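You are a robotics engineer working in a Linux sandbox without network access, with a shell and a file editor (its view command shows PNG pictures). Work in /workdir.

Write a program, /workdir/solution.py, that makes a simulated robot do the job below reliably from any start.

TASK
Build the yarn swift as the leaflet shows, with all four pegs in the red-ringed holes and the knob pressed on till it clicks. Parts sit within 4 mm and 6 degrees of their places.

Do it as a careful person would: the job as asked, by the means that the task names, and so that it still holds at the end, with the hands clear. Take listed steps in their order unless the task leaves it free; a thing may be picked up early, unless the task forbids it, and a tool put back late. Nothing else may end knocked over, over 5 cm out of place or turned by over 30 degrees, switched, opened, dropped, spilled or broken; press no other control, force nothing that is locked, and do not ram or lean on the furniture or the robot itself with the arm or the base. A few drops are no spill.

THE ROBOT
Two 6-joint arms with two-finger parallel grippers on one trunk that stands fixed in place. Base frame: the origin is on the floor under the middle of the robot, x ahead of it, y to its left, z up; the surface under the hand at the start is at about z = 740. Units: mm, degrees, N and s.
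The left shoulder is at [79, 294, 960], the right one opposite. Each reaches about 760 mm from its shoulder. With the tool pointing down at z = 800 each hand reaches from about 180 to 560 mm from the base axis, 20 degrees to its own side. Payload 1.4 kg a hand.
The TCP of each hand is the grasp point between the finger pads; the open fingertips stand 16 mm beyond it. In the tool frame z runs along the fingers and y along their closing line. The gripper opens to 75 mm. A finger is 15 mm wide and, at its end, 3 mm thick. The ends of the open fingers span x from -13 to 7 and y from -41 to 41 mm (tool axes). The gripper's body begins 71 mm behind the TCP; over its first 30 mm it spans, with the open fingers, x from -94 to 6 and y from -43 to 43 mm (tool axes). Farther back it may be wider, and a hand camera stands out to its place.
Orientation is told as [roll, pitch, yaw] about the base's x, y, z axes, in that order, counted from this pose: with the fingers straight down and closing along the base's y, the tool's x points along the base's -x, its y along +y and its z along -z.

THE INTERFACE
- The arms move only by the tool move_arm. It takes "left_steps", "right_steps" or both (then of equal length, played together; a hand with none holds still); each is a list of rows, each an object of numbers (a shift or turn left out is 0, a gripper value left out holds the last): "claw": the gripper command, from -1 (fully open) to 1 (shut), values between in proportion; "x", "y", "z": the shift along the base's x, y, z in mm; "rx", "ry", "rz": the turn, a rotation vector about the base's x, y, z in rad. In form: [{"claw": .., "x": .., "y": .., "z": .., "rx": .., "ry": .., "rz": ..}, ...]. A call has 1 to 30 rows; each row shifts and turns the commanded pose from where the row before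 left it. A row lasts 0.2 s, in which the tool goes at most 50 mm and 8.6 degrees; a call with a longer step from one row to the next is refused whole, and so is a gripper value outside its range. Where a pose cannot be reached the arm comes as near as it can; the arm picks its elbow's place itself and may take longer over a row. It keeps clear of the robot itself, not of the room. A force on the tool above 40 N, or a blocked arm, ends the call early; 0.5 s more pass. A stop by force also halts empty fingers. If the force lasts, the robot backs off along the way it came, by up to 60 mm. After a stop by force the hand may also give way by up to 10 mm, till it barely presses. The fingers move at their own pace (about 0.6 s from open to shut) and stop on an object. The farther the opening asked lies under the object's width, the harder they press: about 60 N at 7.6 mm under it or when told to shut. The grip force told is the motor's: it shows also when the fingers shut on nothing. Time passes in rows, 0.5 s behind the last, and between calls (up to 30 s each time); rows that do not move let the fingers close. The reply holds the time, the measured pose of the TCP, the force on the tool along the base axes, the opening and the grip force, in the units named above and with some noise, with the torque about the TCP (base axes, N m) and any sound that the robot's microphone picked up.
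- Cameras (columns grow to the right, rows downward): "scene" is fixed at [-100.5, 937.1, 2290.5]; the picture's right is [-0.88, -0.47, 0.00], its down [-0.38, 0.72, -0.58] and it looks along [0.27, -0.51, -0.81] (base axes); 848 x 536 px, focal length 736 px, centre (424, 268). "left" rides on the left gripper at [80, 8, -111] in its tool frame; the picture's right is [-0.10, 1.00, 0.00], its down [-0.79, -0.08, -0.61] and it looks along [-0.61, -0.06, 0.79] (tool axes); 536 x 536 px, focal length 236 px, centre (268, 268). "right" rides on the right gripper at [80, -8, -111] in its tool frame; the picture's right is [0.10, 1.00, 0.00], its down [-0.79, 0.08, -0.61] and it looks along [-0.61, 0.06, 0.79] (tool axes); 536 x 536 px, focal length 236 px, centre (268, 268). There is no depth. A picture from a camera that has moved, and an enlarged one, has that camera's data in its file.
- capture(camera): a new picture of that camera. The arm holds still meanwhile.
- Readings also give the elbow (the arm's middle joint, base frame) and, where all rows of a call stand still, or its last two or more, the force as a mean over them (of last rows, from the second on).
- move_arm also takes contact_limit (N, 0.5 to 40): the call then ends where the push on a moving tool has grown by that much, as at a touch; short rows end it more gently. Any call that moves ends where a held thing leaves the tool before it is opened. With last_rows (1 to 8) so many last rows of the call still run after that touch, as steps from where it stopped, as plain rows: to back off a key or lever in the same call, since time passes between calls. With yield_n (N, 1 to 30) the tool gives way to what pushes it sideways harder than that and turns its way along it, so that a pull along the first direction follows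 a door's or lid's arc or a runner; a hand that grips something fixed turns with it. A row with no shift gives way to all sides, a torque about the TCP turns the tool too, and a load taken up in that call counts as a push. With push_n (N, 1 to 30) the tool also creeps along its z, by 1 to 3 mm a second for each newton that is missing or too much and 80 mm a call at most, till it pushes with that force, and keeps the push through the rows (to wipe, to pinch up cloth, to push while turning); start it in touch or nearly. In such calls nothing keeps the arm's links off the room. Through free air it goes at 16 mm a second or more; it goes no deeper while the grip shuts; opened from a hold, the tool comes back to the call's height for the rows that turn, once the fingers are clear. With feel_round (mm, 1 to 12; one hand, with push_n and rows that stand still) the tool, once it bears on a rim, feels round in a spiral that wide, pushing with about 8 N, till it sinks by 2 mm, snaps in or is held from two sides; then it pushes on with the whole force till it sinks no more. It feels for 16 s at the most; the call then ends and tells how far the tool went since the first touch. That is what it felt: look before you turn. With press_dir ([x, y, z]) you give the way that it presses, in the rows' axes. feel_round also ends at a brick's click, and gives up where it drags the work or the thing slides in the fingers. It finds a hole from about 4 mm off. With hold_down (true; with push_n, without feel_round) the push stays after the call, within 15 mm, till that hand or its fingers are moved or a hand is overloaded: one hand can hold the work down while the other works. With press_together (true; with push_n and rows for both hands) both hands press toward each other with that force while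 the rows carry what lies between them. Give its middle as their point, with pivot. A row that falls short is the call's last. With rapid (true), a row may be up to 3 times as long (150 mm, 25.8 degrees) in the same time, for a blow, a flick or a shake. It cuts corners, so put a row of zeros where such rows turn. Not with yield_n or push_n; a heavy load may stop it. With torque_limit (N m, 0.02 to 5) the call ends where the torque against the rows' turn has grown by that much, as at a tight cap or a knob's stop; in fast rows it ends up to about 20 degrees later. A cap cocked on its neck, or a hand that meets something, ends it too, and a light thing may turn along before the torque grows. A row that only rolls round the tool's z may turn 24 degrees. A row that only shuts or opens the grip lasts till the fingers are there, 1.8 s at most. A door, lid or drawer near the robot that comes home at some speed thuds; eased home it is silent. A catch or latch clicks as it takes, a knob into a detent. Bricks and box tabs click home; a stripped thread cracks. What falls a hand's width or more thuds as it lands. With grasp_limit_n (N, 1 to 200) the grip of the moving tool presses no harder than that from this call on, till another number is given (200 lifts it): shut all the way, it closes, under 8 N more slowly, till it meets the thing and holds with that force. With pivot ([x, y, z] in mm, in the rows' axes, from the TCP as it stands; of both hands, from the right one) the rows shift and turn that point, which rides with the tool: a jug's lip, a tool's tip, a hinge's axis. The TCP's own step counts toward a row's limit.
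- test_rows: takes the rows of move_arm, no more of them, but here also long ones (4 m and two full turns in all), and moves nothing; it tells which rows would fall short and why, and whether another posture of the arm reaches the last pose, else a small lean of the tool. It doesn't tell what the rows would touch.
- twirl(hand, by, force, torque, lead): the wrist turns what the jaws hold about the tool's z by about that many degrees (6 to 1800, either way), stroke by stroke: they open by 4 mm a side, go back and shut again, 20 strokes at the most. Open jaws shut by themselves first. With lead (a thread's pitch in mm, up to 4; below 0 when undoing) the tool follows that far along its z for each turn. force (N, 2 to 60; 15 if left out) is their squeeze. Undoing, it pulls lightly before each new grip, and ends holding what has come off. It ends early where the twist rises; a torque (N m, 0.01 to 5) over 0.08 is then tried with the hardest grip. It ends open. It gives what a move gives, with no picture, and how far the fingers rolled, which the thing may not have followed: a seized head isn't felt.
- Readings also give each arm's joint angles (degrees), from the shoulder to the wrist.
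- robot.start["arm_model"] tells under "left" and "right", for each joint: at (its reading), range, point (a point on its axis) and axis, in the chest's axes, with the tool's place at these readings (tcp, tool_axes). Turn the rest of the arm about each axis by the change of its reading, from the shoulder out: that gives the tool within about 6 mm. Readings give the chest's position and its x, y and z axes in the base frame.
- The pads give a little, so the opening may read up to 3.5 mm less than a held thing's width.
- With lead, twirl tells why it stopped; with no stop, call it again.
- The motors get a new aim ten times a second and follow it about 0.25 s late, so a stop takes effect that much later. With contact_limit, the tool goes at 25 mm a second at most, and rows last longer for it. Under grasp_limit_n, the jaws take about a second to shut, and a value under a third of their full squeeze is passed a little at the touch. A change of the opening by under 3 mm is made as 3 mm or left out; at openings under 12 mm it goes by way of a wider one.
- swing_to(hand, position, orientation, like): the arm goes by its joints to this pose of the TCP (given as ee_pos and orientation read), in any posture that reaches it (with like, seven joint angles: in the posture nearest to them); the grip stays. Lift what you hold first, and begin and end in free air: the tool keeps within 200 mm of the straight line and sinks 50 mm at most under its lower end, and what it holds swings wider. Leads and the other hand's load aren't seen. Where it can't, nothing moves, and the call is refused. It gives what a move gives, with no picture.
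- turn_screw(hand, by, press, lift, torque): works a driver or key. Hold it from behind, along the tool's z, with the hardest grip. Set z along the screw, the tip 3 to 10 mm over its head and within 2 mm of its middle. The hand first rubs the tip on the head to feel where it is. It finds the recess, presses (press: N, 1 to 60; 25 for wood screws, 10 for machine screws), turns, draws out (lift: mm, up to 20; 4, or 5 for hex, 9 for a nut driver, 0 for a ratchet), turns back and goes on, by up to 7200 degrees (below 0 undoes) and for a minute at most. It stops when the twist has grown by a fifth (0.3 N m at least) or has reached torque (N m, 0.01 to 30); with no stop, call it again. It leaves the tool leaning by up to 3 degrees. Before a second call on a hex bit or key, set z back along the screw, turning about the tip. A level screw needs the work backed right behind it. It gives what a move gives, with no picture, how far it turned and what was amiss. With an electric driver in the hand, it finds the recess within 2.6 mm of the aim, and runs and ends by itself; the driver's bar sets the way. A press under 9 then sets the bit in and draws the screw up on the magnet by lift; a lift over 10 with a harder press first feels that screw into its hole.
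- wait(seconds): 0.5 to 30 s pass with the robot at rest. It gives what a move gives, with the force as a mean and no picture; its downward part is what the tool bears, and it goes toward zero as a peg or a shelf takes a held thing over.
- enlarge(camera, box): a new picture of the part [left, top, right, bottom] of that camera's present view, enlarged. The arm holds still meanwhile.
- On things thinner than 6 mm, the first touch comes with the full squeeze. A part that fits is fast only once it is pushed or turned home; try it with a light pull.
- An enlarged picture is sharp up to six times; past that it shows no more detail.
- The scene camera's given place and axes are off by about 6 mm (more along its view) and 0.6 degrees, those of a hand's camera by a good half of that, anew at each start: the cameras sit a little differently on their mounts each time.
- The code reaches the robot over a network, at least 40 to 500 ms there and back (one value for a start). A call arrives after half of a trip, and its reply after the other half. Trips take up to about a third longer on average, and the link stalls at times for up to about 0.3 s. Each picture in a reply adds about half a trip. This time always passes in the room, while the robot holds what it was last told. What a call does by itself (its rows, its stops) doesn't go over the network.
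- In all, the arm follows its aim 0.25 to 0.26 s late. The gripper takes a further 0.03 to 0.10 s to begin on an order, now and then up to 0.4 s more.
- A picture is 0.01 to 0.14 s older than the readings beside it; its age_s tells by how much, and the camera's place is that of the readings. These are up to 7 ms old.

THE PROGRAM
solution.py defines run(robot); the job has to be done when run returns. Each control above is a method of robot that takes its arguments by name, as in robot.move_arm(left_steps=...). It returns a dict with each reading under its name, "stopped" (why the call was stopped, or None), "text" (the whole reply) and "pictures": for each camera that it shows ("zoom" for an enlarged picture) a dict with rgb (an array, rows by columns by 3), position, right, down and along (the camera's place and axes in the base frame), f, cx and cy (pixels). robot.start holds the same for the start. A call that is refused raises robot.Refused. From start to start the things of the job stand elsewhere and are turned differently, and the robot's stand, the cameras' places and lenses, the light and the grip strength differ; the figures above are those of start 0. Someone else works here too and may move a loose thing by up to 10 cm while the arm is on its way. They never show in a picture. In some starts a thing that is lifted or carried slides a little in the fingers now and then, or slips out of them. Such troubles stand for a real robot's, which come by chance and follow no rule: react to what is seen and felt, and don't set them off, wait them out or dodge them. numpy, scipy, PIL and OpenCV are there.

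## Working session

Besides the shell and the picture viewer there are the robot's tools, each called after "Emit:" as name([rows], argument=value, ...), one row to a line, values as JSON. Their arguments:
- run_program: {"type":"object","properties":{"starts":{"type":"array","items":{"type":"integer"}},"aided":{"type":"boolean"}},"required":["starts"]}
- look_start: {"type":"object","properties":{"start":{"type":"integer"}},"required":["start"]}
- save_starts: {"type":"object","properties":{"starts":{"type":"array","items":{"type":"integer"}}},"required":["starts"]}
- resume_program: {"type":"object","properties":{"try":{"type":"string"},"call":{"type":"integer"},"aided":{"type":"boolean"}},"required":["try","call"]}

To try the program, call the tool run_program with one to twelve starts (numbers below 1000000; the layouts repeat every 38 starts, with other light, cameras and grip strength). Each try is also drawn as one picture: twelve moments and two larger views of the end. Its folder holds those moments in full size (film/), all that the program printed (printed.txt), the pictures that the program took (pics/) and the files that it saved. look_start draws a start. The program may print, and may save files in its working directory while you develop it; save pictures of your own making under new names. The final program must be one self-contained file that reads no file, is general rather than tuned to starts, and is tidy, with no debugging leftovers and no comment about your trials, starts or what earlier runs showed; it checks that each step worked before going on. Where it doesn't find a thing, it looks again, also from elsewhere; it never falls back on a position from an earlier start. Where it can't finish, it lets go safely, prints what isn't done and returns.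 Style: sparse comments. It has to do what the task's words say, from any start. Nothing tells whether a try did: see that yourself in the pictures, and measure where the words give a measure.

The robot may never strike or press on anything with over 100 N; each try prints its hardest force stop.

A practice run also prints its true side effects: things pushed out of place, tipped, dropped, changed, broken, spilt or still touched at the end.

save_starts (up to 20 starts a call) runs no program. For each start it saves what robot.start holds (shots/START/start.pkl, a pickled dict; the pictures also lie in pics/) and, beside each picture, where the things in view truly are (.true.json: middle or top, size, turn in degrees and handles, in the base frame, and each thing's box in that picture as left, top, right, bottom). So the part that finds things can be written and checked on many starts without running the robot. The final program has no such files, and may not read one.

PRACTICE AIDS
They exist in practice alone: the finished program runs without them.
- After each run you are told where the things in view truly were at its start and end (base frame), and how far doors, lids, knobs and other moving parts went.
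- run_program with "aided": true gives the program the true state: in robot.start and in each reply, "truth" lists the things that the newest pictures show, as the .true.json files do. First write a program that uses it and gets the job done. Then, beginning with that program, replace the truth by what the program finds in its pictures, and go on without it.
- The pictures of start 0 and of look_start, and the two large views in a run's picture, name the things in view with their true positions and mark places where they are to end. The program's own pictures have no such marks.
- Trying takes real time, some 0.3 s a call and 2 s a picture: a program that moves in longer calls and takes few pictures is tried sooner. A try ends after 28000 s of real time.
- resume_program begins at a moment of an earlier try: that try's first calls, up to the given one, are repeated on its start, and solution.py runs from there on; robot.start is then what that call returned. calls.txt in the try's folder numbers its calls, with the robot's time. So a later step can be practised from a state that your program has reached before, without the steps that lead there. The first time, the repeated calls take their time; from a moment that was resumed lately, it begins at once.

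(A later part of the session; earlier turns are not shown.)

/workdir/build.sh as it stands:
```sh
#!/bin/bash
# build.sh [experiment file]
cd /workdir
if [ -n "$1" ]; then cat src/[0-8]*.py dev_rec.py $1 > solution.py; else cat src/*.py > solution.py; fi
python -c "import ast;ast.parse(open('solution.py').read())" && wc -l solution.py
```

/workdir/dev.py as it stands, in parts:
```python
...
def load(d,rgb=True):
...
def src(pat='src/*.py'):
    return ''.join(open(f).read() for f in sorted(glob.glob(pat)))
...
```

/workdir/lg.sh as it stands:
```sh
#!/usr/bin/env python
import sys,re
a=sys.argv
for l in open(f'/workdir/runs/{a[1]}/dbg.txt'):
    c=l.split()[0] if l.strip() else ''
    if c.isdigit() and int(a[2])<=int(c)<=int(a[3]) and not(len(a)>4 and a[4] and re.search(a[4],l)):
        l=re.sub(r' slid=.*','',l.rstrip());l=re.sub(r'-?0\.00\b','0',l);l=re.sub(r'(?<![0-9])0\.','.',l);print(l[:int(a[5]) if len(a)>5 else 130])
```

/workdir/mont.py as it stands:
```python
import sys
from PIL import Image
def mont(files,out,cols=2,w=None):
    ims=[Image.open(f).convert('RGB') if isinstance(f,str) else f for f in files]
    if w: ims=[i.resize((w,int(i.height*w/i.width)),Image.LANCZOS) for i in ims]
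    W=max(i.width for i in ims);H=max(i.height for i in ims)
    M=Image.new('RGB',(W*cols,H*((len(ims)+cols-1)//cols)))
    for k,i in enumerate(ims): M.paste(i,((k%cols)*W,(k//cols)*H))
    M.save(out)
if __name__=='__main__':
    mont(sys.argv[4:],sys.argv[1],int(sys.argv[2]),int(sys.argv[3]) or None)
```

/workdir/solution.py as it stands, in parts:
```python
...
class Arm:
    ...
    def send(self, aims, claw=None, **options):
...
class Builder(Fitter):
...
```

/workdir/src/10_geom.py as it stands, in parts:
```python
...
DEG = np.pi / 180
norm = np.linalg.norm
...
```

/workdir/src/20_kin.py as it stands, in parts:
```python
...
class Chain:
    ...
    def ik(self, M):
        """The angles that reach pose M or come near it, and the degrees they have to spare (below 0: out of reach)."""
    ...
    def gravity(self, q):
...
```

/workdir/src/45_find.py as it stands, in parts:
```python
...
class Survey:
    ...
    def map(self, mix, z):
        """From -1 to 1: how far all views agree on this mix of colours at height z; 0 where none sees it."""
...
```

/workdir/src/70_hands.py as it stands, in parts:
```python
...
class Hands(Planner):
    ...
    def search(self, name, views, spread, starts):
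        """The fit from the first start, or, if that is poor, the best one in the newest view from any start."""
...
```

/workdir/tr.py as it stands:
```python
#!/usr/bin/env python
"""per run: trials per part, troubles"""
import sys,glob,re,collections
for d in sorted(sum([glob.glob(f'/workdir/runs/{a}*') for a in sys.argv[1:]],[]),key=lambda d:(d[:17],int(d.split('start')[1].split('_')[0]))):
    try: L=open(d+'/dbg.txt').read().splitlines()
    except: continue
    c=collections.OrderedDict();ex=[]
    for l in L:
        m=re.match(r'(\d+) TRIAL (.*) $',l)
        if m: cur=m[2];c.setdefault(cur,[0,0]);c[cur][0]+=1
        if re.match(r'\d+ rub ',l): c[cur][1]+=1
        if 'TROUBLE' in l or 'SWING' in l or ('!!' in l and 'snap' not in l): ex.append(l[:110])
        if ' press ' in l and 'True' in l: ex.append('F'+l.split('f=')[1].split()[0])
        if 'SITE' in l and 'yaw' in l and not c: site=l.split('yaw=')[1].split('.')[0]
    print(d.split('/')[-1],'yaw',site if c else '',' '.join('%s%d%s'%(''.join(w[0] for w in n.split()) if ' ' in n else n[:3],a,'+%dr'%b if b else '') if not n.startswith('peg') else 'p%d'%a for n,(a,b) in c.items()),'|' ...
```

Emit:
run_program(starts=[8,17,10,12,14,15,18,19,20,21])

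```text
start 8: the program ran to its end; ended at 834 s after 448 calls; force stops 0; side effects: none; picture: runs/018_start8/film.png
truly, at the start (base frame, mm): lower swift foot middle [521.0, 174.0, 758.0], turned -91.0 degrees; upper swift foot middle [498.0, 425.0, 758.0], turned -165.0 degrees; swift spindle middle [451.0, -180.0, 795.0], turned -90.0 degrees; swift riser middle [520.0, 533.0, 761.0], turned -37.0 degrees; bearing ring middle [413.0, 199.0, 750.0], turned -172.0 degrees; lower swift arm middle [301.0, 368.0, 755.0], turned -90.0 degrees; upper swift arm middle [344.0, -177.0, 755.0], turned 102.0 degrees; swift peg middle [451.0, -80.0, 805.0], turned -90.0 degrees; swift peg middle [451.0, -130.0, 805.0], turned -90.0 degrees; swift peg middle [451.0, -230.0, 805.0], turned -90.0 degrees; swift peg middle [451.0, -280.0, 805.0], turned -90.0 degrees; swift knob middle [440.0, 582.0, 757.0], turned -44.0 degrees; blue project board middle [431.0, 130.0, 743.0], turned -90.0 degrees; peg block middle [451.0, -180.0, 756.0], turned -90.0 degrees
truly, at the end (base frame, mm): lower swift foot middle [445.0, 86.0, 758.0], turned -120.0 degrees; upper swift foot middle [445.0, 86.0, 758.0], turned 150.0 degrees; swift riser middle [444.0, 86.0, 785.0], turned -8.0 degrees; lower swift arm middle [445.0, 86.0, 817.0], turned 105.0 degrees; upper swift arm middle [445.0, 86.0, 817.0], turned -165.0 degrees; swift peg middle [594.0, 126.0, 865.0], turned -165.0 degrees; swift peg middle [405.0, 235.0, 865.0], turned -59.0 degrees; swift peg middle [484.0, -65.0, 865.0], turned -90.0 degrees; swift peg middle [295.0, 46.0, 865.0], turned -76.0 degrees; swift knob middle [444.0, 86.0, 840.0], turned -90.0 degrees; peg block middle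 [450.0, -179.0, 756.0], turned -90.0 degrees
The swift is built.
calls 449 time 833.4 cpu 77

start 17: the program ran to its end; ended at 1599 s after 755 calls; force stops 10, the hardest at 40 N; side effects: none; picture: runs/018_start17/film.png
truly, at the start (base frame, mm): lower swift foot middle [499.0, -97.0, 758.0], turned -113.0 degrees; upper swift foot middle [427.0, 213.0, 758.0], turned -90.0 degrees; swift spindle middle [506.0, -407.0, 795.0], turned -90.0 degrees; swift riser middle [543.0, 191.0, 761.0], turned -12.0 degrees; bearing ring middle [624.0, 62.0, 750.0], turned -31.0 degrees; lower swift arm middle [333.0, 127.0, 755.0], turned -88.0 degrees; upper swift arm middle [356.0, -336.0, 755.0], turned -90.0 degrees; swift peg middle [506.0, -307.0, 805.0], turned -90.0 degrees; swift peg middle [506.0, -357.0, 805.0], turned -90.0 degrees; swift peg middle [507.0, -457.0, 805.0], turned -90.0 degrees; swift peg middle [507.0, -507.0, 805.0], turned -90.0 degrees; swift knob middle [600.0, 187.0, 757.0], turned -169.0 degrees; blue project board middle [484.0, -97.0, 743.0], turned -90.0 degrees; peg block middle [506.0, -407.0, 756.0], turned -90.0 degrees
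truly, at the end (base frame, mm): lower swift foot middle [478.0, -64.0, 758.0], turned -130.0 degrees; upper swift foot middle [479.0, -64.0, 758.0], turned -40.0 degrees; swift spindle middle [478.0, -65.0, 795.0], turned -6.0 degrees; swift riser middle [478.0, -65.0, 785.0], turned -5.0 degrees; lower swift arm middle [477.0, -65.0, 817.0], turned -87.0 degrees; upper swift arm middle [477.0, -65.0, 817.0], turned 4.0 degrees; swift peg middle [631.0, -54.0, 865.0], turned 19.0 degrees; swift peg middle [468.0, 89.0, 865.0], turned -26.0 degrees; swift peg middle [485.0, -220.0, 865.0], turned -71.0 degrees; swift peg middle [512.0, -508.0, 805.0], turned -76.0 degrees; swift knob middle [600.0, 187.0, 757.0], turned -169.0 degrees; peg block middle [507.0, -408.0, 756.0], turned -88.0 degrees
was blocked; the commanded pose is now the measured one
Trouble: the right arm stopped short: stopped in row 5 (right hand): the arm was blocked; the commanded pose is now the measured one
Trouble: the right arm stopped short: stopped in row 4 (right hand): the arm was blocked; the commanded pose is now the measured one
Trouble: the right arm stopped short: stopped in row 11 (right hand): the arm was blocked; the commanded pose is now the measured one
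Trouble: the right arm stopped short: stopped in row 4 (right hand): the force on the tool passed its limit at 40 N (the readings are from after the stop); the commanded pose is now the measured one
Trouble: the right arm stopped short: stopped in row 5 (right hand): the force on the tool passed its limit at 40 N (the readings are from after the stop); the commanded pose is now the measured one
Trouble: the right arm stopped short: stopped in row 13 (right hand): the force on the tool passed its limit at 40 N (the readings are from after the stop); the commanded pose is now the measured one
Trouble: the right arm stopped short: stopped in row 5 (right hand): the force on the tool passed its limit at 40 N (the readings are from after the stop); the commanded pose is now the measured one
Trouble: the right arm stopped short: stopped in row 5 (right hand): the force on the tool passed its limit at 40 N (the readings are from after the stop); the commanded pose is now the measured one
Trouble: the right arm stopped short: stopped in row 4 (right hand): the force on the tool passed its limit at 40 N (the readings are from after the stop); the commanded pose is now the measured one
Trouble: the right arm stopped short: stopped in row 9 (right hand): the force on the tool passed its limit at 40 N (the readings are from after the stop); the commanded pose is now the measured one
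Trouble: the right arm stopped short: stopped in row 4 (right hand): the force on the tool passed its limit at 40 N (the readings are from after the stop); the commanded pose is now the measured one
Trouble: the right arm stopped short: stopped in row 5 (right hand): the force on the tool passed its limit at 40 N (the readings are from after the stop); the commanded pose is now the measured one
Trouble: the right arm stopped short: stopped in row 11 (right hand): the force on the tool passed its limit at 40 N (the readings are from after the stop); the commanded pose is now the measured one
Not done: peg 4, knob
calls 756 time 1598.7 cpu 142

start 10: the program ran to its end; ended at 626 s after 389 calls; force stops 0; side effects: none; picture: runs/018_start10/film.png
truly, at the start (base frame, mm): lower swift foot middle [339.0, 12.0, 758.0], turned 80.0 degrees; upper swift foot middle [326.0, 290.0, 758.0], turned -90.0 degrees; swift spindle middle [401.0, -330.0, 795.0], turned -90.0 degrees; swift riser middle [497.0, 402.0, 761.0], turned 57.0 degrees; bearing ring middle [535.0, 46.0, 750.0], turned 129.0 degrees; lower swift arm middle [251.0, 218.0, 755.0], turned -90.0 degrees; upper swift arm middle [251.0, -258.0, 755.0], turned -90.0 degrees; swift peg middle [401.0, -230.0, 805.0], turned -90.0 degrees; swift peg middle [401.0, -280.0, 805.0], turned -90.0 degrees; swift peg middle [401.0, -380.0, 805.0], turned -90.0 degrees; swift peg middle [401.0, -430.0, 805.0], turned -90.0 degrees; swift knob middle [478.0, 215.0, 757.0], turned -108.0 degrees; peg block middle [401.0, -330.0, 756.0], turned -90.0 degrees; blue project board middle [381.0, -20.0, 743.0], turned -90.0 degrees
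truly, at the end (base frame, mm): lower swift foot middle [392.0, -61.0, 758.0], turned 115.0 degrees; upper swift foot middle [392.0, -61.0, 758.0], turned -155.0 degrees; swift riser middle [392.0, -61.0, 785.0], turned 95.0 degrees; lower swift arm middle [391.0, -61.0, 817.0], turned -20.0 degrees; upper swift arm middle [390.0, -61.0, 817.0], turned -111.0 degrees; swift peg middle [446.0, 83.0, 865.0], turned -21.0 degrees; swift peg middle [535.0, -115.0, 865.0], turned -21.0 degrees; swift peg middle [245.0, -8.0, 865.0], turned -51.0 degrees; swift peg middle [334.0, -206.0, 864.0], turned -67.0 degrees; swift knob middle [391.0, -61.0, 840.0], turned -83.0 degrees; peg block middle [402.0, -330.0, 756.0], turned -90.0 degrees
The swift is built.
calls 390 time 625.7 cpu 79

start 12: the program ran to its end; ended at 860 s after 439 calls; force stops 0; side effects: none; picture: runs/018_start12/film.png
truly, at the start (base frame, mm): lower swift foot middle [477.0, 8.0, 758.0], turned 8.0 degrees; upper swift foot middle [376.0, 340.0, 758.0], turned -90.0 degrees; swift spindle middle [451.0, -280.0, 795.0], turned -90.0 degrees; swift riser middle [503.0, 308.0, 761.0], turned -40.0 degrees; bearing ring middle [536.0, 150.0, 750.0], turned 77.0 degrees; lower swift arm middle [255.0, 334.0, 755.0], turned 87.0 degrees; upper swift arm middle [325.0, -272.0, 755.0], turned -103.0 degrees; swift peg middle [451.0, -180.0, 805.0], turned -90.0 degrees; swift peg middle [451.0, -230.0, 805.0], turned -90.0 degrees; swift peg middle [451.0, -330.0, 805.0], turned -90.0 degrees; swift peg middle [451.0, -380.0, 805.0], turned -90.0 degrees; swift knob middle [485.0, 486.0, 757.0], turned -110.0 degrees; blue project board middle [431.0, 30.0, 743.0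], turned -90.0 degrees; peg block middle [451.0, -280.0, 756.0], turned -90.0 degrees
truly, at the end (base frame, mm): lower swift foot middle [417.0, 18.0, 758.0], turned -65.0 degrees; upper swift foot middle [417.0, 19.0, 758.0], turned 25.0 degrees; swift riser middle [416.0, 19.0, 785.0], turned -32.0 degrees; lower swift arm middle [415.0, 18.0, 817.0], turned -19.0 degrees; upper swift arm middle [415.0, 18.0, 817.0], turned -110.0 degrees; swift peg middle [468.0, 164.0, 865.0], turned -65.0 degrees; swift peg middle [561.0, -33.0, 865.0], turned -50.0 degrees; swift peg middle [268.0, 69.0, 865.0], turned -111.0 degrees; swift peg middle [361.0, -128.0, 865.0], turned -51.0 degrees; swift knob middle [415.0, 19.0, 840.0], turned -100.0 degrees; peg block middle [451.0, -282.0, 756.0], turned -91.0 degrees
The swift is built.
calls 440 time 859.7 cpu 78

start 14: the program ran to its end; ended at 970 s after 530 calls; force stops 0; side effects: none; picture: runs/018_start14/film.png
truly, at the start (base frame, mm): lower swift foot middle [580.0, 49.0, 758.0], turned 77.0 degrees; upper swift foot middle [426.0, 340.0, 758.0], turned -90.0 degrees; swift spindle middle [501.0, -280.0, 795.0], turned -90.0 degrees; swift riser middle [507.0, 283.0, 761.0], turned -64.0 degrees; bearing ring middle [633.0, 272.0, 750.0], turned 77.0 degrees; lower swift arm middle [351.0, 268.0, 755.0], turned -90.0 degrees; upper swift arm middle [338.0, -259.0, 755.0], turned 85.0 degrees; swift peg middle [501.0, -180.0, 805.0], turned -90.0 degrees; swift peg middle [501.0, -230.0, 805.0], turned -90.0 degrees; swift peg middle [501.0, -330.0, 805.0], turned -90.0 degrees; swift peg middle [501.0, -380.0, 805.0], turned -90.0 degrees; swift knob middle [475.0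, -6.0, 757.0], turned 103.0 degrees; blue project board middle [481.0, 30.0, 743.0], turned -90.0 degrees; peg block middle [501.0, -280.0, 756.0], turned -90.0 degrees
truly, at the end (base frame, mm): lower swift foot middle [389.0, -23.0, 758.0], turned 155.0 degrees; upper swift foot middle [389.0, -23.0, 758.0], turned 65.0 degrees; swift riser middle [389.0, -23.0, 785.0], turned -119.0 degrees; lower swift arm middle [390.0, -23.0, 817.0], turned 20.0 degrees; upper swift arm middle [390.0, -24.0, 817.0], turned 109.0 degrees; swift peg middle [536.0, 29.0, 865.0], turned -40.0 degrees; swift peg middle [340.0, 122.0, 865.0], turned -26.0 degrees; swift peg middle [440.0, -170.0, 864.0], turned -55.0 degrees; swift peg middle [244.0, -76.0, 865.0], turned -85.0 degrees; swift knob middle [390.0, -23.0, 840.0], turned 137.0 degrees; peg block middle [500.0, -279.0, 756.0], turned -90.0 degrees
Trouble: the upper foot is not where it was
The swift is built.
calls 531 time 970.2 cpu 103

start 15: the program ran to its end; ended at 803 s after 463 calls; force stops 0; side effects: none; picture: runs/018_start15/film.png
truly, at the start (base frame, mm): lower swift foot middle [470.0, -4.0, 758.0], turned -76.0 degrees; upper swift foot middle [326.0, 240.0, 758.0], turned -90.0 degrees; swift spindle middle [401.0, -380.0, 795.0], turned -90.0 degrees; swift riser middle [517.0, 318.0, 761.0], turned 116.0 degrees; bearing ring middle [389.0, 247.0, 750.0], turned -144.0 degrees; lower swift arm middle [251.0, 168.0, 755.0], turned -90.0 degrees; upper swift arm middle [250.0, -424.0, 755.0], turned -78.0 degrees; swift peg middle [401.0, -280.0, 805.0], turned -90.0 degrees; swift peg middle [401.0, -330.0, 805.0], turned -90.0 degrees; swift peg middle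 [401.0, -430.0, 805.0], turned -90.0 degrees; swift peg middle [401.0, -480.0, 805.0], turned -90.0 degrees; swift knob middle [307.0, 37.0, 757.0], turned -169.0 degrees; blue project board middle [381.0, -70.0, 743.0], turned -90.0 degrees; peg block middle [401.0, -380.0, 756.0], turned -90.0 degrees; swift leaflet middle [682.0, 31.0, 873.0], turned -91.0 degrees
truly, at the end (base frame, mm): lower swift foot middle [392.0, -27.0, 758.0], turned 115.0 degrees; upper swift foot middle [392.0, -27.0, 758.0], turned -155.0 degrees; swift riser middle [392.0, -26.0, 785.0], turned 162.0 degrees; lower swift arm middle [392.0, -25.0, 817.0], turned -21.0 degrees; upper swift arm middle [392.0, -26.0, 817.0], turned 69.0 degrees; swift peg middle [448.0, 118.0, 865.0], turned -6.0 degrees; swift peg middle [537.0, -81.0, 865.0], turned -36.0 degrees; swift peg middle [247.0, 30.0, 865.0], turned -36.0 degrees; swift peg middle [335.0, -170.0, 865.0], turned -52.0 degrees; swift knob middle [392.0, -26.0, 840.0], turned 171.0 degrees; peg block middle [401.0, -380.0, 756.0], turned -90.0 degrees
The swift is built.
calls 464 time 803.3 cpu 84

start 18: the program ran to its end; ended at 697 s after 431 calls; force stops 0; side effects: none; picture: runs/018_start18/film.png
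truly, at the start (base frame, mm): lower swift foot middle [519.0, 123.0, 758.0], turned 29.0 degrees; upper swift foot middle [439.0, 391.0, 758.0], turned 85.0 degrees; swift spindle middle [501.0, -280.0, 795.0], turned -90.0 degrees; swift riser middle [559.0, 424.0, 761.0], turned 134.0 degrees; bearing ring middle [622.0, 290.0, 750.0], turned 84.0 degrees; lower swift arm middle [351.0, 268.0, 755.0], turned -90.0 degrees; upper swift arm middle [340.0, -243.0, 755.0], turned 81.0 degrees; swift peg middle [501.0, -180.0, 805.0], turned -90.0 degrees; swift peg middle [501.0, -230.0, 805.0], turned -90.0 degrees; swift peg middle [501.0, -330.0, 805.0], turned -90.0 degrees; swift peg middle [501.0, -380.0, 805.0], turned -90.0 degrees; swift knob middle [526.0, 350.0, 757.0], turned -173.0 degrees; peg block middle [501.0, -280.0, 756.0], turned -90.0 degrees
truly, at the end (base frame, mm): lower swift foot middle [411.0, -47.0, 758.0], turned -35.0 degrees; upper swift foot middle [411.0, -47.0, 758.0], turned -125.0 degrees; swift riser middle [410.0, -46.0, 785.0], turned 142.0 degrees; lower swift arm middle [409.0, -45.0, 817.0], turned 10.0 degrees; upper swift arm middle [409.0, -45.0, 817.0], turned 99.0 degrees; swift peg middle [562.0, -19.0, 865.0], turned -20.0 degrees; swift peg middle [385.0, 108.0, 864.0], turned -51.0 degrees; swift peg middle [432.0, -198.0, 865.0], turned -96.0 degrees; swift peg middle [256.0, -72.0, 865.0], turned -80.0 degrees; swift knob middle [409.0, -45.0, 840.0], turned 92.0 degrees; peg block middle [501.0, -280.0, 756.0], turned -90.0 degrees
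The swift is built.
calls 432 time 696.5 cpu 84

start 19: the program ran to its end; ended at 902 s after 508 calls; force stops 0; side effects: none; picture: runs/018_start19/film.png
truly, at the start (base frame, mm): lower swift foot middle [521.0, 76.0, 758.0], turned 127.0 degrees; upper swift foot middle [511.0, 555.0, 757.0], turned 124.0 degrees; swift spindle middle [451.0, -230.0, 795.0], turned -90.0 degrees; swift riser middle [362.0, 207.0, 761.0], turned 114.0 degrees; bearing ring middle [583.0, 397.0, 750.0], turned -10.0 degrees; lower swift arm middle [260.0, 336.0, 755.0], turned -86.0 degrees; upper swift arm middle [386.0, -177.0, 755.0], turned -91.0 degrees; swift peg middle [451.0, -130.0, 805.0], turned -90.0 degrees; swift peg middle [451.0, -180.0, 805.0], turned -90.0 degrees; swift peg middle [451.0, -280.0, 805.0], turned -90.0 degrees; swift peg middle [451.0, -330.0, 805.0], turned -90.0 degrees; swift knob middle [569.0, 255.0, 757.0], turned 176.0 degrees; peg block middle [451.0, -230.0, 756.0], turned -90.0 degrees
truly, at the end (base frame, mm): lower swift foot middle [400.0, 8.0, 758.0], turned 135.0 degrees; upper swift foot middle [400.0, 8.0, 758.0], turned 45.0 degrees; swift riser middle [399.0, 8.0, 785.0], turned 86.0 degrees; lower swift arm middle [398.0, 8.0, 817.0], turned -1.0 degrees; upper swift arm middle [398.0, 8.0, 817.0], turned -92.0 degrees; swift peg middle [553.0, 5.0, 865.0], turned -91.0 degrees; swift peg middle [404.0, 163.0, 865.0], turned -47.0 degrees; swift peg middle [393.0, -147.0, 865.0], turned -77.0 degrees; swift peg middle [243.0, 11.0, 865.0], turned -46.0 degrees; swift knob middle [399.0, 8.0, 840.0], turned -154.0 degrees; peg block middle [451.0, -230.0, 756.0], turned -90.0 degrees
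Trouble: the ring is not where it was
The swift is built.
calls 509 time 902.4 cpu 117

start 20: the program ran to its end; ended at 818 s after 514 calls; force stops 0; side effects: none; picture: runs/018_start20/film.png
truly, at the start (base frame, mm): lower swift foot middle [405.0, 24.0, 758.0], turned 104.0 degrees; upper swift foot middle [400.0, 378.0, 758.0], turned -94.0 degrees; swift spindle middle [457.0, -242.0, 795.0], turned -90.0 degrees; swift riser middle [522.0, 462.0, 761.0], turned -176.0 degrees; bearing ring middle [490.0, 407.0, 750.0], turned 83.0 degrees; lower swift arm middle [317.0, 395.0, 755.0], turned -92.0 degrees; upper swift arm middle [307.0, -170.0, 755.0], turned -90.0 degrees; swift peg middle [457.0, -142.0, 805.0], turned -90.0 degrees; swift peg middle [457.0, -192.0, 805.0], turned -90.0 degrees; swift peg middle [456.0, -292.0, 805.0], turned -90.0 degrees; swift peg middle [456.0, -342.0, 805.0], turned -90.0 degrees; swift knob middle [577.0, 134.0, 757.0], turned -44.0 degrees; blue project board middle [437.0, 68.0, 743.0], turned -90.0 degrees; peg block middle [457.0, -242.0, 756.0], turned -90.0 degrees
truly, at the end (base frame, mm): lower swift foot middle [435.0, 50.0, 758.0], turned 65.0 degrees; upper swift foot middle [434.0, 50.0, 758.0], turned 155.0 degrees; swift riser middle [435.0, 49.0, 785.0], turned -158.0 degrees; lower swift arm middle [435.0, 49.0, 817.0], turned 110.0 degrees; upper swift arm middle [435.0, 49.0, 817.0], turned 20.0 degrees; swift peg middle [581.0, 103.0, 865.0], turned -130.0 degrees; swift peg middle [382.0, 194.0, 865.0], turned -55.0 degrees; swift peg middle [489.0, -96.0, 865.0], turned -40.0 degrees; swift peg middle [289.0, -5.0, 865.0], turned -40.0 degrees; swift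 knob middle [435.0, 49.0, 840.0], turned -173.0 degrees; peg block middle [457.0, -242.0, 756.0], turned -90.0 degrees
Trouble: the knob is not where it was
The swift is built.
calls 515 time 817.7 cpu 107

start 21: the program ran to its end; ended at 828 s after 471 calls; force stops 0; side effects: none; picture: runs/018_start21/film.png
truly, at the start (base frame, mm): lower swift foot middle [465.0, 86.0, 758.0], turned -95.0 degrees; upper swift foot middle [426.0, 340.0, 758.0], turned -90.0 degrees; swift spindle middle [501.0, -280.0, 795.0], turned -90.0 degrees; swift riser middle [568.0, 434.0, 761.0], turned -78.0 degrees; bearing ring middle [492.0, 434.0, 750.0], turned -23.0 degrees; lower swift arm middle [351.0, 268.0, 755.0], turned -90.0 degrees; upper swift arm middle [351.0, -208.0, 755.0], turned -90.0 degrees; swift peg middle [501.0, -180.0, 805.0], turned -90.0 degrees; swift peg middle [501.0, -230.0, 805.0], turned -90.0 degrees; swift peg middle [501.0, -330.0, 805.0], turned -90.0 degrees; swift peg middle [501.0, -380.0, 805.0], turned -90.0 degrees; swift knob middle [481.0, 245.0, 757.0], turned 18.0 degrees; blue project board middle [481.0, 30.0, 743.0], turned -90.0 degrees; peg block middle [501.0, -280.0, 756.0], turned -90.0 degrees
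truly, at the end (base frame, mm): lower swift foot middle [403.0, -49.0, 758.0], turned -35.0 degrees; upper swift foot middle [404.0, -49.0, 758.0], turned 55.0 degrees; swift riser middle [404.0, -49.0, 785.0], turned -143.0 degrees; lower swift arm middle [404.0, -48.0, 817.0], turned 10.0 degrees; upper swift arm middle [404.0, -48.0, 817.0], turned -80.0 degrees; swift peg middle [556.0, -20.0, 865.0], turned -34.0 degrees; swift peg middle [377.0, 105.0, 865.0], turned -50.0 degrees; swift peg middle [430.0, -201.0, 865.0], turned -80.0 degrees; swift peg middle [251.0, -76.0, 865.0], turned -65.0 degrees; swift knob middle [403.0, -48.0, 840.0], turned -32.0 degrees; peg block middle [502.0, -280.0, 756.0], turned -90.0 degrees
The swift is built.
calls 472 time 827.5 cpu 84
```

```bash
cd /workdir && cat > t54.py <<'E'
from dev import *
G={};exec(src(),G);DEG=G['DEG']
from scipy.spatial.transform import Rotation as Ro
log,notes=load('runs/'+sys.argv[1]);h=sys.argv[2];lo,hi=map(int,sys.argv[3:5])
ch=G['Chain'](log[0][2],h);r=log[0][2]
P=lambda p,o:G['pose'](Ro.from_euler('xyz',o,degrees=True).as_matrix()@G['DOWN'],p)
C=P(r[h+'_ee_pos'],r[h+'_orientation'])
for i,(nm,a,r) in enumerate(log[:hi+1]):
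    if nm=='swing_to' and a['hand']==h: C=P(a['position'],a['orientation'])
    if h+'_steps' in a:
        Cs=[C]
        for x in a[h+'_steps']:
            C=G['nudged'](C,np.array([x.get(k,0) for k in ('x','y','z','rx','ry','rz')]));Cs.append(C)
        k=int(re.search(r'row (\d+)',r['stopped'])[1]) if r['stopped'] else len(Cs)-1
        f=lambda M:(M[:3,3].round(),(ch.ik(M)[0]/DEG)[:4].round())
        if i>=lo: print(i,k,'/',len(Cs)-1,*f(Cs[k]),'| end',np.array(r[h+'_ee_pos']).round(),np.array(r[h+'_joint angles'])[[0,1,3,4,5,6]].round(),np.round(r[h+'_contact_force']),np.round(r[h+'_wrist_torque'],1),(r['stopped'] or '')[30:55])
        if r['stopped']: C=P(r[h+'_ee_pos'],r[h+'_orientation'])
E
grep -n -m3 "TROUBLE" runs/018_start17/dbg.txt | cut -c1-150; python tr.py 018 | cut -c1-150
```

```text
269:231 TROUBLE e=the lower arm is not seated
408:354 TROUBLE e=the right arm stopped short: stopped in row 4 (right hand): the arm was blocked; the commanded pose is now the measured one
453:385 TROUBLE e=the right arm stopped short: stopped in row 5 (right hand): the arm was blocked; the commanded pose is now the measured one
018_start8 yaw 60 uf1 spi2 ris1 rin1 la1 ua1+1r p1 p1 p1 p1 kno1 | F14
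018_start10 yaw 115 uf1 spi1 ris1 rin1 la1 ua1+6r p1 p1 p1 p1 kno1 | F14
018_start12 yaw 115 uf1 spi1 ris1 rin1 la1+1r ua1 p1 p1 p1 p1 kno1 | F18
018_start14 yaw 154 uf1 spi1 ris1 rin1 la1 ua1+2r p1 p1 p1 p1 kno1 | 85 TROUBLE e=the upper foot is not where it was | F14
018_start15 yaw 115 uf1 spi1 ris1 rin1 la1+3r ua1+1r p1 p1 p1 p1 kno1 | F14
018_start17 yaw 50 uf1 spi1 ris1 rin1 la2 ua1+2r p4 p1 p1 | 231 TROUBLE e=the lower arm is not seated | 354 !! text=right joints allow a turn about th
018_start18 yaw 145 uf1 spi1 ris1 rin1 la1+4r ua1+3r p1 p1 p1 p1 kno1 | F14
018_start19 yaw 135 uf1 spi6 ris1 rin1 la1+1r ua1+5r p1 p1 p1 p1 kno1 | 211 TROUBLE e=the ring is not where it was | F14
018_start20 yaw 65 uf2 spi1 ris1 rin1 la1+4r ua1+1r p1 p3 p1 p1 kno1 | 23 TROUBLE e=the knob is not where it was | F14
018_start21 yaw 145 uf2 spi1 ris1 rin1 la1 ua1+1r p1 p1 p1 p1 kno1 | F18
```

```bash
cd /workdir && python t54.py 018_start17 right 343 362; ./lg.sh 018_start17 343 354 "rest" 140; python t54.py 018_start17 right 380 386
```

```text
344 1 / 1 [ 503. -301.  827.] [ 9. 35. 99. 34.] | end [ 508. -296.  837.] [  9.  34.  98.  34. 128.  84.] [2. 2. 3.] [0.1 0.2 0.1] 
346 7 / 7 [ 512. -295.  880.] [ 9. 30. 94. 41.] | end [ 506. -296.  863.] [  9.  31.  95.  40. 128.  84.] [-0. -1. -2.] [-0. -0. -0.] 
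347 7 / 7 [ 506. -294.  964.] [10. 25. 81. 58.] | end [ 505. -294.  946.] [ 10.  27.  82.  58. 128.  84.] [-1.  0. -2.] [ 0. -0. -0.] 
348 22 / 22 [620. -30. 947.] [27. 52. 46. 36.] | end [622. -35. 955.] [26. 51. 47. 35. 96.  7.] [-8. -5. -2.] [ 0.  -0.1 -0.1] 
351 6 / 6 [625. -23. 920.] [27. 54. 49. 31.] | end [626. -30. 933.] [27. 53. 48. 33. 96.  7.] [-2. -3.  1.] [-0.1  0.  -0. ] 
353 4 / 4 [629. -29. 949.] [27. 51. 49. 31.] | end [628. -30. 931.] [27. 53. 48. 32. 96.  7.] [9. 3. 0.] [-0.   0.1 -0. ] 
354 4 / 4 [630. -30. 958.] [27. 51. 48. 31.] | end [628. -31. 930.] [26. 53. 49. 31. 96.  7.] [-1. -0. -0.] [0. 0. 0.]  the arm was blocked; the
357 3 / 3 [629. -31. 934.] [27. 53. 49. 31.] | end [628. -32. 930.] [26. 53. 49. 31. 96.  7.] [-4. -3. -2.] [ 0. -0. -0.] 
358 11 / 11 [624. -35. 990.] [26. 52. 37. 42.] | end [ 625.  -34. 1003.] [26. 51. 38. 41. 96.  7.] [-3. -2. -2.] [ 0.   0.  -0.1] 
360 28 / 28 [ 282. -516. 1003.] [-42.   9.  89.  73.] | end [ 287. -519. 1000.] [-41.  10.  88.  72.  93.  -8.] [ 5. -3.  2.] [-0.  -0.1 -0.1] 
343 loose peg 1 v343 sup .76/236 moved=[.22 -.29 .04 -.06 .10 0]
343 at grip miss=[.98 -.62 -.30 .34 .25 -.34]
344 shut opening=13.30
345 gripped v345 sup .67/25 moved=[-.16 -.41 .07 -.07 .08 0] grip=[34.61 .27 57.80]
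348 TRIAL peg 1
350 held peg 1 v350 sup .78/141 moved=[.26 .07 -.12 -.04 .35 .03] n=1
350 arms upper arm v350 sup .83/415 moved=[.24 .41 .16 -.07 .13 -.08] z=61.83 tilt=.18
352 held peg 1 v352 sup .75/138 moved=[.07 .04 -.05 0 .11 0] n=1
352 arms upper arm v352 sup .81/415 moved=[-.19 -.24 -.07 .06 -.03 .05] z=61.76 tilt=.20
352 hover error=[2.90 3.28 0] height=2.69 tilt=.75
353 hover error=[.62 1.75 0] height=.48 tilt=.19
354 !! text=right joints allow a turn about the tool's z of: [110.0, -120.0] | stops so far: 1 | stopped in row 4 (right hand): the arm was 
354 TROUBLE e=the right arm stopped short: stopped in row 4 (right hand): the arm was blocked; the commanded pose is now the measured one
382 5 / 5 [632. -29. 930.] [25. 55. 45. 33.] | end [632. -32. 931.] [24. 55. 45. 34. 86. -7.] [6. 2. 1.] [0.  0.1 0. ] 
384 5 / 5 [628. -27. 947.] [25. 53. 46. 34.] | end [629. -32. 928.] [25. 55. 46. 34. 86. -7.] [ 6.  2. -1.] [0. 0. 0.] 
385 5 / 5 [630. -24. 963.] [25. 52. 44. 34.] | end [631. -32. 934.] [25. 54. 46. 33. 86. -7.] [2. 1. 0.] [ 0. -0. -0.]  the arm was blocked; the
```

```bash
cd /workdir && cat > t55.py <<'E'
from dev import *
G={};exec(src(),G);DEG=G['DEG']
from scipy.spatial.transform import Rotation as Ro
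P=lambda p,o:G['pose'](Ro.from_euler('xyz',o,degrees=True).as_matrix()@G['DOWN'],p)
def moves(d,h):
    log,notes=pickle.load(open(d+'/rec.pkl','rb'))
    ch=G['Chain'](log[0][2],h);r=log[0][2];C=P(r[h+'_ee_pos'],r[h+'_orientation']);q0=ch.zero/DEG;since=0
    for i,(nm,a,r) in enumerate(log):
        if nm=='swing_to' and a['hand']==h: C=P(a['position'],a['orientation']);since=0
        q=np.array(r[h+'_joint angles'])[[0,1,3,4,5,6]] if h+'_joint angles' in r else None
        if h+'_steps' in a:
            since+=1
            for x in a[h+'_steps']: C=G['nudged'](C,np.array([x.get(k,0) for k in ('x','y','z','rx','ry','rz')]))
            yield i,ch.ik(C)[0]/DEG,q0,q,r['stopped'],ch.gravity(q*DEG),since,np.array(r[h+'_ee_pos']),C[:3,3]
            if r['stopped']: C=P(r[h+'_ee_pos'],r[h+'_orientation'])
        if q is not None: q0=q
if __name__=='__main__':
    for i,aim,q0,q,st,g,s,p,c in moves('runs/018_start17','right'):
        if 348<=i<=358 or 378<i<390: print(i,'aim-q',(aim-q)[1:4],'moved',(q-q0)[1:4],'g',g[1:3],'lag',np.linalg.norm(p-c).round(),st and st[30:50])
    A=[]
    for d in sorted(glob.glob('runs/01[78]_start*')):
        for h in ('left','right'):
            for i,aim,q0,q,st,g,s,p,c in moves(d,h):
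                if s<12 and not st: A.append((g[1],g[2],*(aim-q)[1:3],*(q-q0)[1:3],np.linalg.norm(p-c)))
    A=np.array(A)
    for j in (0,1):
        e=np.percentile(A[:,j],[0,5,25,50,75,95,100])
        for lo,hi in zip(e[:-1],e[1:]):
            m=(A[:,j]>=lo)&(A[:,j]<=hi);u=m&(A[:,4+j]<-.25)&(A[:,2+j]<0);dn=m&(A[:,4+j]>.25)&(A[:,2+j]>0)
            print('j',j+2,'g %.1f..%.1f'%(lo,hi),'up',np.percentile(A[u,2+j],[10,50,90]),u.sum(),'down',np.percentile(A[dn,2+j],[10,50,90]),dn.sum())
    print('lag when j2 stood',np.percentile(A[np.abs(A[:,4])<.15,6],[50,90,99,100]))
E
python t55.py
```

```text
348 aim-q [ 1.38 -1.25  0.92] moved [ 24.1 -34.9 -22.6] g [13.08  6.54] lag 9.0 None
351 aim-q [ 0.97  0.93 -1.62] moved [ 1.9  1.5 -3. ] g [13.29  6.55] lag 14.0 None
353 aim-q [-2.07  0.98 -1.16] moved [ 0.1  0.5 -1. ] g [13.31  6.56] lag 19.0 None
354 aim-q [-2.09 -0.81  0.11] moved [-0.3  0.8 -0.5] g [13.29  6.56] lag 28.0  the arm was blocked
357 aim-q [-0.22 -0.24 -0.28] moved [-0.1  0.3 -0.2] g [13.28  6.56] lag 5.0 None
358 aim-q [ 1.69 -0.98  1.25] moved [ -2.2 -11.1  10. ] g [12.96  6.44] lag 14.0 None
379 aim-q [ 0.68 -0.14  0.36] moved [ 43.9 -45.7 -35. ] g [13.29  6.51] lag 8.0 None
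382 aim-q [ 0.14  0.12 -0.46] moved [ 0.6  3.2 -4.5] g [13.44  6.54] lag 3.0 None
384 aim-q [-1.8   0.13 -0.24] moved [-0.2  0.7  0.2] g [13.41  6.53] lag 19.0 None
385 aim-q [-1.74 -1.45  0.47] moved [-0.6  0.1 -0.5] g [13.38  6.55] lag 29.0  the arm was blocked
388 aim-q [-0.22 -0.25 -0.12] moved [-0.1  0.1  0. ] g [13.37  6.55] lag 5.0 None
389 aim-q [-2.46  2.3  -2.14] moved [-2.7 -7.   7.3] g [13.04  6.46] lag 16.0 None
j 2 g 3.1..6.8 up [-1.49 -1.12 -0.77] 107 down [0.54 0.78 1.  ] 69
j 2 g 6.8..10.0 up [-1.68 -1.35 -0.97] 355 down [0.76 0.99 1.24] 343
j 2 g 10.0..10.8 up [-1.71 -1.38 -0.37] 285 down [0.85 1.13 1.41] 321
j 2 g 10.8..12.2 up [-2.13 -1.75 -1.26] 242 down [0.78 1.14 1.54] 324
j 2 g 12.2..13.1 up [-2.3  -1.83 -1.3 ] 179 down [0.84 1.24 1.63] 266
j 2 g 13.1..14.1 up [-2.71 -2.11 -1.46] 52 down [0.72 1.37 1.91] 92
j 3 g 2.5..4.4 up [-1.36 -1.02 -0.74] 58 down [0.38 0.66 0.92] 130
j 3 g 4.4..5.3 up [-1.57 -1.11 -0.68] 240 down [0.31 0.71 1.06] 317
j 3 g 5.3..5.6 up [-1.63 -1.11 -0.56] 331 down [0.4  0.92 1.57] 529
j 3 g 5.6..5.7 up [-1.7  -1.19 -0.64] 363 down [0.36 0.9  1.42] 330
j 3 g 5.7..6.2 up [-1.73 -1.17 -0.58] 245 down [0.3  0.8  1.36] 281
j 3 g 6.2..6.6 up [-1.87 -1.18 -0.63] 55 down [0.23 0.8  1.49] 73
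lag when j2 stood [  3.58  12.88  23.41 105.32]
```

```bash
cd /workdir && grep "TROUBLE" runs/018_start17/dbg.txt | cut -c1-100 | head -8; n=$(grep -m1 "TROUBLE.*40 N\|TROUBLE.*force" runs/018_start17/dbg.txt | cut -d' ' -f1); python t54.py 018_start17 right $((n-16)) $((n+14)); ./lg.sh 018_start17 $((n-16)) $((n)) "rest" 120 | cut -c1-130
```

```text
231 TROUBLE e=the lower arm is not seated
354 TROUBLE e=the right arm stopped short: stopped in row 4 (right hand): the arm was blocked; the c
385 TROUBLE e=the right arm stopped short: stopped in row 5 (right hand): the arm was blocked; the c
419 TROUBLE e=the right arm stopped short: stopped in row 4 (right hand): the arm was blocked; the c
471 TROUBLE e=the right arm stopped short: stopped in row 11 (right hand): the arm was blocked; the 
570 TROUBLE e=the right arm stopped short: stopped in row 4 (right hand): the force on the tool pass
600 TROUBLE e=the right arm stopped short: stopped in row 5 (right hand): the force on the tool pass
629 TROUBLE e=the right arm stopped short: stopped in row 5 (right hand): the force on the tool pass
554 5 / 5 [ 503. -207.  932.] [14. 37. 66. 62.] | end [ 493. -209.  913.] [ 14.  38.  68.  62.  92. -19.] [ 0. -0. -2.] [-0.   0.1 -0. ] 
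555 6 / 6 [ 497. -209.  916.] [14. 38. 68. 62.] | end [ 495. -209.  912.] [ 14.  38.  68.  62.  92. -19.] [2. 1. 1.] [-0.  0. -0.] 
557 10 / 10 [ 494. -210.  910.] [14. 37. 72. 59.] | end [ 492. -210.  900.] [ 14.  38.  71.  60.  92. -19.] [7. 3. 1.] [0. 0. 0.] 
559 4 / 4 [ 488. -214.  884.] [14. 40. 72. 59.] | end [ 490. -210.  895.] [ 14.  39.  71.  59.  92. -17.] [-0. -0.  1.] [0. 0. 0.] 
561 3 / 3 [ 491. -210.  898.] [14. 38. 71. 59.] | end [ 489. -210.  895.] [ 14.  39.  72.  59.  92. -17.] [-1.  1. -1.] [-0.  0. -0.] 
562 1 / 1 [ 491. -210.  898.] [14. 38. 71. 59.] | end [ 489. -209.  895.] [ 14.  39.  72.  59.  92. -17.] [-0.  1.  0.] [ 0.  0. -0.] 
563 10 / 10 [ 488. -212.  957.] [15. 40. 55. 76.] | end [ 492. -209.  962.] [ 15.  38.  56.  74.  92. -17.] [-7. -1. -3.] [ 0.1 -0.1 -0. ] 
565 4 / 4 [ 487. -211.  995.] [15. 36. 54. 77.] | end [ 495. -208.  985.] [ 15.  37.  54.  74.  93. -17.] [3. 0. 0.] [ 0.1 -0.1 -0. ] 
566 20 / 20 [ 499. -521.  900.] [-24.  55.  42.  72.] | end [ 512. -526.  906.] [-24.  53.  44.  67.  93. -23.] [-9.  4. -3.] [-0.2 -0.3 -0. ] 
569 5 / 5 [ 508. -531.  885.] [-25.  59.  38.  72.] | end [ 536. -541.  895.] [-24.  57.  39.  64.  92. -23.] [-10.   5.  -3.] [-0.3 -0.5 -0.1] 
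570 4 / 4 [ 499. -524.  875.] [-24.  64.  30.  79.] | end [ 540. -540.  837.] [-24.  64.  39.  61.  92. -23.] [ 3. -1. -3.] [ 0.  -0.1 -0. ]  the force on the tool pa
573 3 / 3 [ 542. -541.  849.] [-24.  63.  38.  62.] | end [ 544. -542.  860.] [-24.  61.  39.  61.  92. -23.] [-14.   6.  -4.] [-0. -0.  0.] 
574 1 / 1 [ 542. -541.  849.] [-24.  63.  38.  62.] | end [ 545. -543.  859.] [-24.  62.  37.  62.  92. -23.] [ 6. -2.  0.] [0.1 0.  0. ] 
575 13 / 13 [ 545. -540.  944.] [-24.  50.  43.  60.] | end [ 550. -545.  955.] [-24.  51.  39.  62.  93. -23.] [ 9. -3.  2.] [0.  0.  0.1] 
577 15 / 15 [ 281. -513.  999.] [-42.   9.  90.  72.] | end [ 287. -519.  999.] [-42.  10.  88.  72.  92.  -8.] [ 4. -2.  2.] [-0.1 -0.   0. ] 
554 hover error=[2.74 .65 0] height=4.79 tilt=.24
554 trim error=[2.74 .65 0] height=4.79 change=[-.48 0 0] trail=[.89 .70 .57]
555 trim error=[-.19 -.12 0] height=4.38 change=[.04 .02 0] trail=[.94 .70 .57]
556 held peg 3 v556 sup .77/154 moved=[-.11 .01 -.02 .01 -.09 0] n=1
556 arms lower arm v556 sup .77/1167 moved=[0 -.01 -.02 -.02 .02 0] z=61.81 tilt=.23
556 hover error=[.02 -.25 0] height=4.52 tilt=.29
556 aligned parts=[.04 .24 0]
558 held peg 3 v558 sup .78/139 moved=[-.13 0 -.01 -.02 -.07 0] n=1
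558 arms lower arm v558 sup .77/560 moved=[.06 -.29 .07 .03 .09 -1.57] z=61.88 tilt=.17
558 DEPTH peg 3 rim=13.00 miss=[.94 .32 4.88 .25 -.30 1.63] own=[.01 -.99]
560 held peg 3 v560 sup .75/139 moved=[.22 .06 0 -.04 .12 0] n=1
560 arms lower arm v560 sup .77/540 moved=[.06 -.14 .02 .18 -.04 -.39] z=61.90 tilt=.09
560 DEPTH peg 3 rim=13.00 miss=[-.09 0 2.51 -.10 .16 .46] own=[.02 .09]
564 arms lower arm v564 sup .78/542 moved=[-.05 -.04 0 -.22 .13 -.03] z=61.90 tilt=.20
564 built peg 3 v564 sup .77/246 miss=[1.04 .83 -.55 .46 -.59 0]
564 take peg 4 hand=right cost=.08 roll=0
568 loose peg 4 v568 sup .72/258 moved=[.16 -.04 -.02 .04 -.12 0]
568 over err=[.51 3.92 71.09 -3.21 -4.98 -.04]
570 !! text=right joints allow a turn about the tool's z of: [140.0, -90.0] | stops so far: 5, the hardest at 40 N | sto
570 TROUBLE e=the right arm stopped short: stopped in row 4 (right hand): the force on the tool passed its limit at 40 N
```

```bash
cd /workdir && cp solution.py keep_018.py && cat > ex9.py <<'E'


def run(robot):
    job = Builder(robot)
    arm = job.rig.arms['right']
    np.set_printoptions(precision=1, suppress=True, linewidth=150)
    def go(q, n=4):
        q = np.array(q) * DEG
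        try:
            r = arm.send(np.r_[np.linspace(arm.aim, q, n + 1)[1:], [q, q]])
            print(q / DEG, 'lag', (q - arm.q)[1:5] / DEG, np.array(r['right_ee_pos']).round(), np.array(r['right_contact_force']).round(), np.array(r['right_wrist_torque']))
        except Failed as e:
            print(q / DEG, 'stop', arm.q / DEG, str(e)[50:90])
    for j1, j6 in ((-24, -23), (-14, 2), (-45, -23), (15, -23)):
        go([j1, 30, 70, 60, 92, j6], 14)
        go([j1, 48, 50, 60, 92, j6], 10)
        for j2, j3, j4 in ((48, 50, 72), (50, 46, 72), (52, 42, 72), (54, 38, 72), (54, 38, 78)):
            go([j1, j2, j3, j4, 92, j6])
        if j1 == -24:
            robot.enlarge(camera='scene', box=[380, 0, 680, 190])
        go([j1, 30, 70, 60, 92, j6], 14)
E
./build.sh ex9.py
```

```text
2097 solution.py
```

Emit:
run_program(starts=[17])

```text
start 17: the program ran to its end; ended at 90 s after 33 calls; force stops 0; side effects: none; picture: runs/019_start17/film.png
truly, at the start (base frame, mm): lower swift foot middle [499.0, -97.0, 758.0], turned -113.0 degrees; upper swift foot middle [427.0, 213.0, 758.0], turned -90.0 degrees; swift spindle middle [506.0, -407.0, 795.0], turned -90.0 degrees; swift riser middle [543.0, 191.0, 761.0], turned -12.0 degrees; bearing ring middle [624.0, 62.0, 750.0], turned -31.0 degrees; lower swift arm middle [333.0, 127.0, 755.0], turned -88.0 degrees; upper swift arm middle [356.0, -336.0, 755.0], turned -90.0 degrees; swift peg middle [506.0, -307.0, 805.0], turned -90.0 degrees; swift peg middle [506.0, -357.0, 805.0], turned -90.0 degrees; swift peg middle [507.0, -457.0, 805.0], turned -90.0 degrees; swift peg middle [507.0, -507.0, 805.0], turned -90.0 degrees; swift knob middle [600.0, 187.0, 757.0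], turned -169.0 degrees; blue project board middle [484.0, -97.0, 743.0], turned -90.0 degrees; peg block middle [506.0, -407.0, 756.0], turned -90.0 degrees
truly, at the end (base frame, mm): lower swift foot middle [499.0, -97.0, 758.0], turned -113.0 degrees; upper swift foot middle [427.0, 213.0, 758.0], turned -90.0 degrees; swift spindle middle [506.0, -407.0, 795.0], turned -90.0 degrees; swift riser middle [543.0, 191.0, 761.0], turned -12.0 degrees; bearing ring middle [624.0, 62.0, 750.0], turned -31.0 degrees; lower swift arm middle [333.0, 127.0, 755.0], turned -88.0 degrees; upper swift arm middle [356.0, -336.0, 755.0], turned -90.0 degrees; swift peg middle [506.0, -307.0, 805.0], turned -90.0 degrees; swift peg middle [506.0, -357.0, 805.0], turned -90.0 degrees; swift peg middle [507.0, -457.0, 805.0], turned -90.0 degrees; swift peg middle [507.0, -507.0, 805.0], turned -90.0 degrees; swift knob middle [600.0, 187.0, 757.0], turned -169.0 degrees; blue project board middle [484.0, -97.0, 743.0], turned -90.0 degrees; peg block middle [506.0, -407.0, 756.0], turned -90.0 degrees; swift leaflet middle [809.0, 9.0, 873.0], turned -93.0 degrees
. -1.] [0.  0.  0.1]
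[-14.  48.  50.  60.  92.   2.] lag [ 1.2 -1.1  0.7  0.5] [ 559. -431.  928.] [-8.  1. -2.] [ 0. -0.  0.]
[-14.  48.  50.  72.  92.   2.] lag [0.6 0.4 2.  0.3] [ 521. -421.  924.] [ 2. -1.  2.] [-0.  -0.1  0. ]
[-14.  50.  46.  72.  92.   2.] lag [0.6 0.5 4.1 0.3] [ 542. -426.  928.] [-10.   2.  -3.] [-0.1 -0.4  0. ]
[-14.  52.  42.  72.  92.   2.] lag [ 1.  -0.2  5.7  0.4] [ 559. -430.  932.] [-10.   2.  -3.] [-0.1 -0.5  0. ]
[-14.  54.  38.  72.  92.   2.] lag [ 0.8 -0.3  8.   0.3] [ 580. -435.  935.] [-10.   2.  -5.] [-0.2 -0.6  0. ]
[-14.  54.  38.  78.  92.   2.] lag [-0.2  1.  13.   0.3] [ 580. -435.  932.] [ 1. -1. -2.] [-0.2 -1.   0. ]
[-14.  30.  70.  60.  92.   2.] lag [-1.7  1.6 -1.   0.4] [ 492. -413.  959.] [ 7. -2.  2.] [0.  0.1 0. ]
[-45.  30.  70.  60.  92. -23.] lag [-1.4  0.2 -0.4  0.7] [ 362. -630.  956.] [ 3. -2. -0.] [ 0.1 -0.  -0. ]
[-45.  48.  50.  60.  92. -23.] lag [ 0.7 -0.2  0.2  0.7] [ 416. -679.  929.] [-3.  4.  0.] [ 0.  -0.1 -0. ]
[-45.  48.  50.  72.  92. -23.] lag [0.6 0.1 0.5 0.1] [ 380. -648.  924.] [1. 0. 1.] [-0. -0. -0.]
[-45.  50.  46.  72.  92. -23.] lag [ 1.3 -1.1  0.9  0.2] [ 388. -655.  926.] [-5.  6. -2.] [-0.  -0.1 -0.1]
[-45.  52.  42.  72.  92. -23.] lag [0.5 0.4 2.6 0.3] [ 406. -672.  931.] [-5.  6. -2.] [-0.1 -0.2  0. ]
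[-45.  54.  38.  72.  92. -23.] lag [ 0.7 -0.2  3.8  0.4] [ 417. -683.  932.] [-2.  4. -1.] [-0.2 -0.3 -0. ]
[-45.  54.  38.  78.  92. -23.] lag [ 0.5  0.2 10.3  0.1] [ 419. -686.  933.] [-7.  8. -4.] [-0.6 -0.6  0. ]
[-45.  30.  70.  60.  92. -23.] lag [-1.5  0.8 -0.9  0.7] [ 361. -631.  958.] [ 5. -4.  2.] [0.1 0.  0. ]
[ 15.  30.  70.  60.  92. -23.] lag [ 0.2 -0.  -0.2 -0.4] [ 497. -207.  967.] [-0. -0.  0.] [ 0.   0.  -0.1]
[ 15.  48.  50.  60.  92. -23.] lag [ 0.9 -0.5  0.3 -0.3] [ 568. -190.  930.] [-9. -2. -3.] [ 0.  -0.1 -0. ]
[ 15.  48.  50.  72.  92. -23.] lag [ 0.6  0.3  1.4 -0.1] [ 526. -200.  926.] [-3. -2. -0.] [ 0.  -0.1  0. ]
[ 15.  50.  46.  72.  92. -23.] lag [ 0.9 -0.4  2.8 -0.1] [ 542. -196.  928.] [-8. -2. -3.] [ 0.1 -0.3 -0. ]
[ 15.  52.  42.  72.  92. -23.] lag [-0.1  0.7  4.1 -0.1] [ 564. -190.  928.] [4. 1. 0.] [ 0.1 -0.3 -0. ]
[ 15.  54.  38.  72.  92. -23.] lag [-0.6  1.2  7.  -0.2] [ 588. -184.  931.] [-4. -1. -2.] [ 0.1 -0.6 -0.1]
[ 15.  54.  38.  78.  92. -23.] lag [-0.9  0.4 12.4  0. ] [ 583. -184.  924.] [-1. -0. -3.] [ 0.2 -0.9 -0. ]
[ 15.  30.  70.  60.  92. -23.] lag [-1.6  1.3 -1.  -0.3] [ 499. -207.  960.] [6. 1. 2.] [-0.   0.  -0.1]
```

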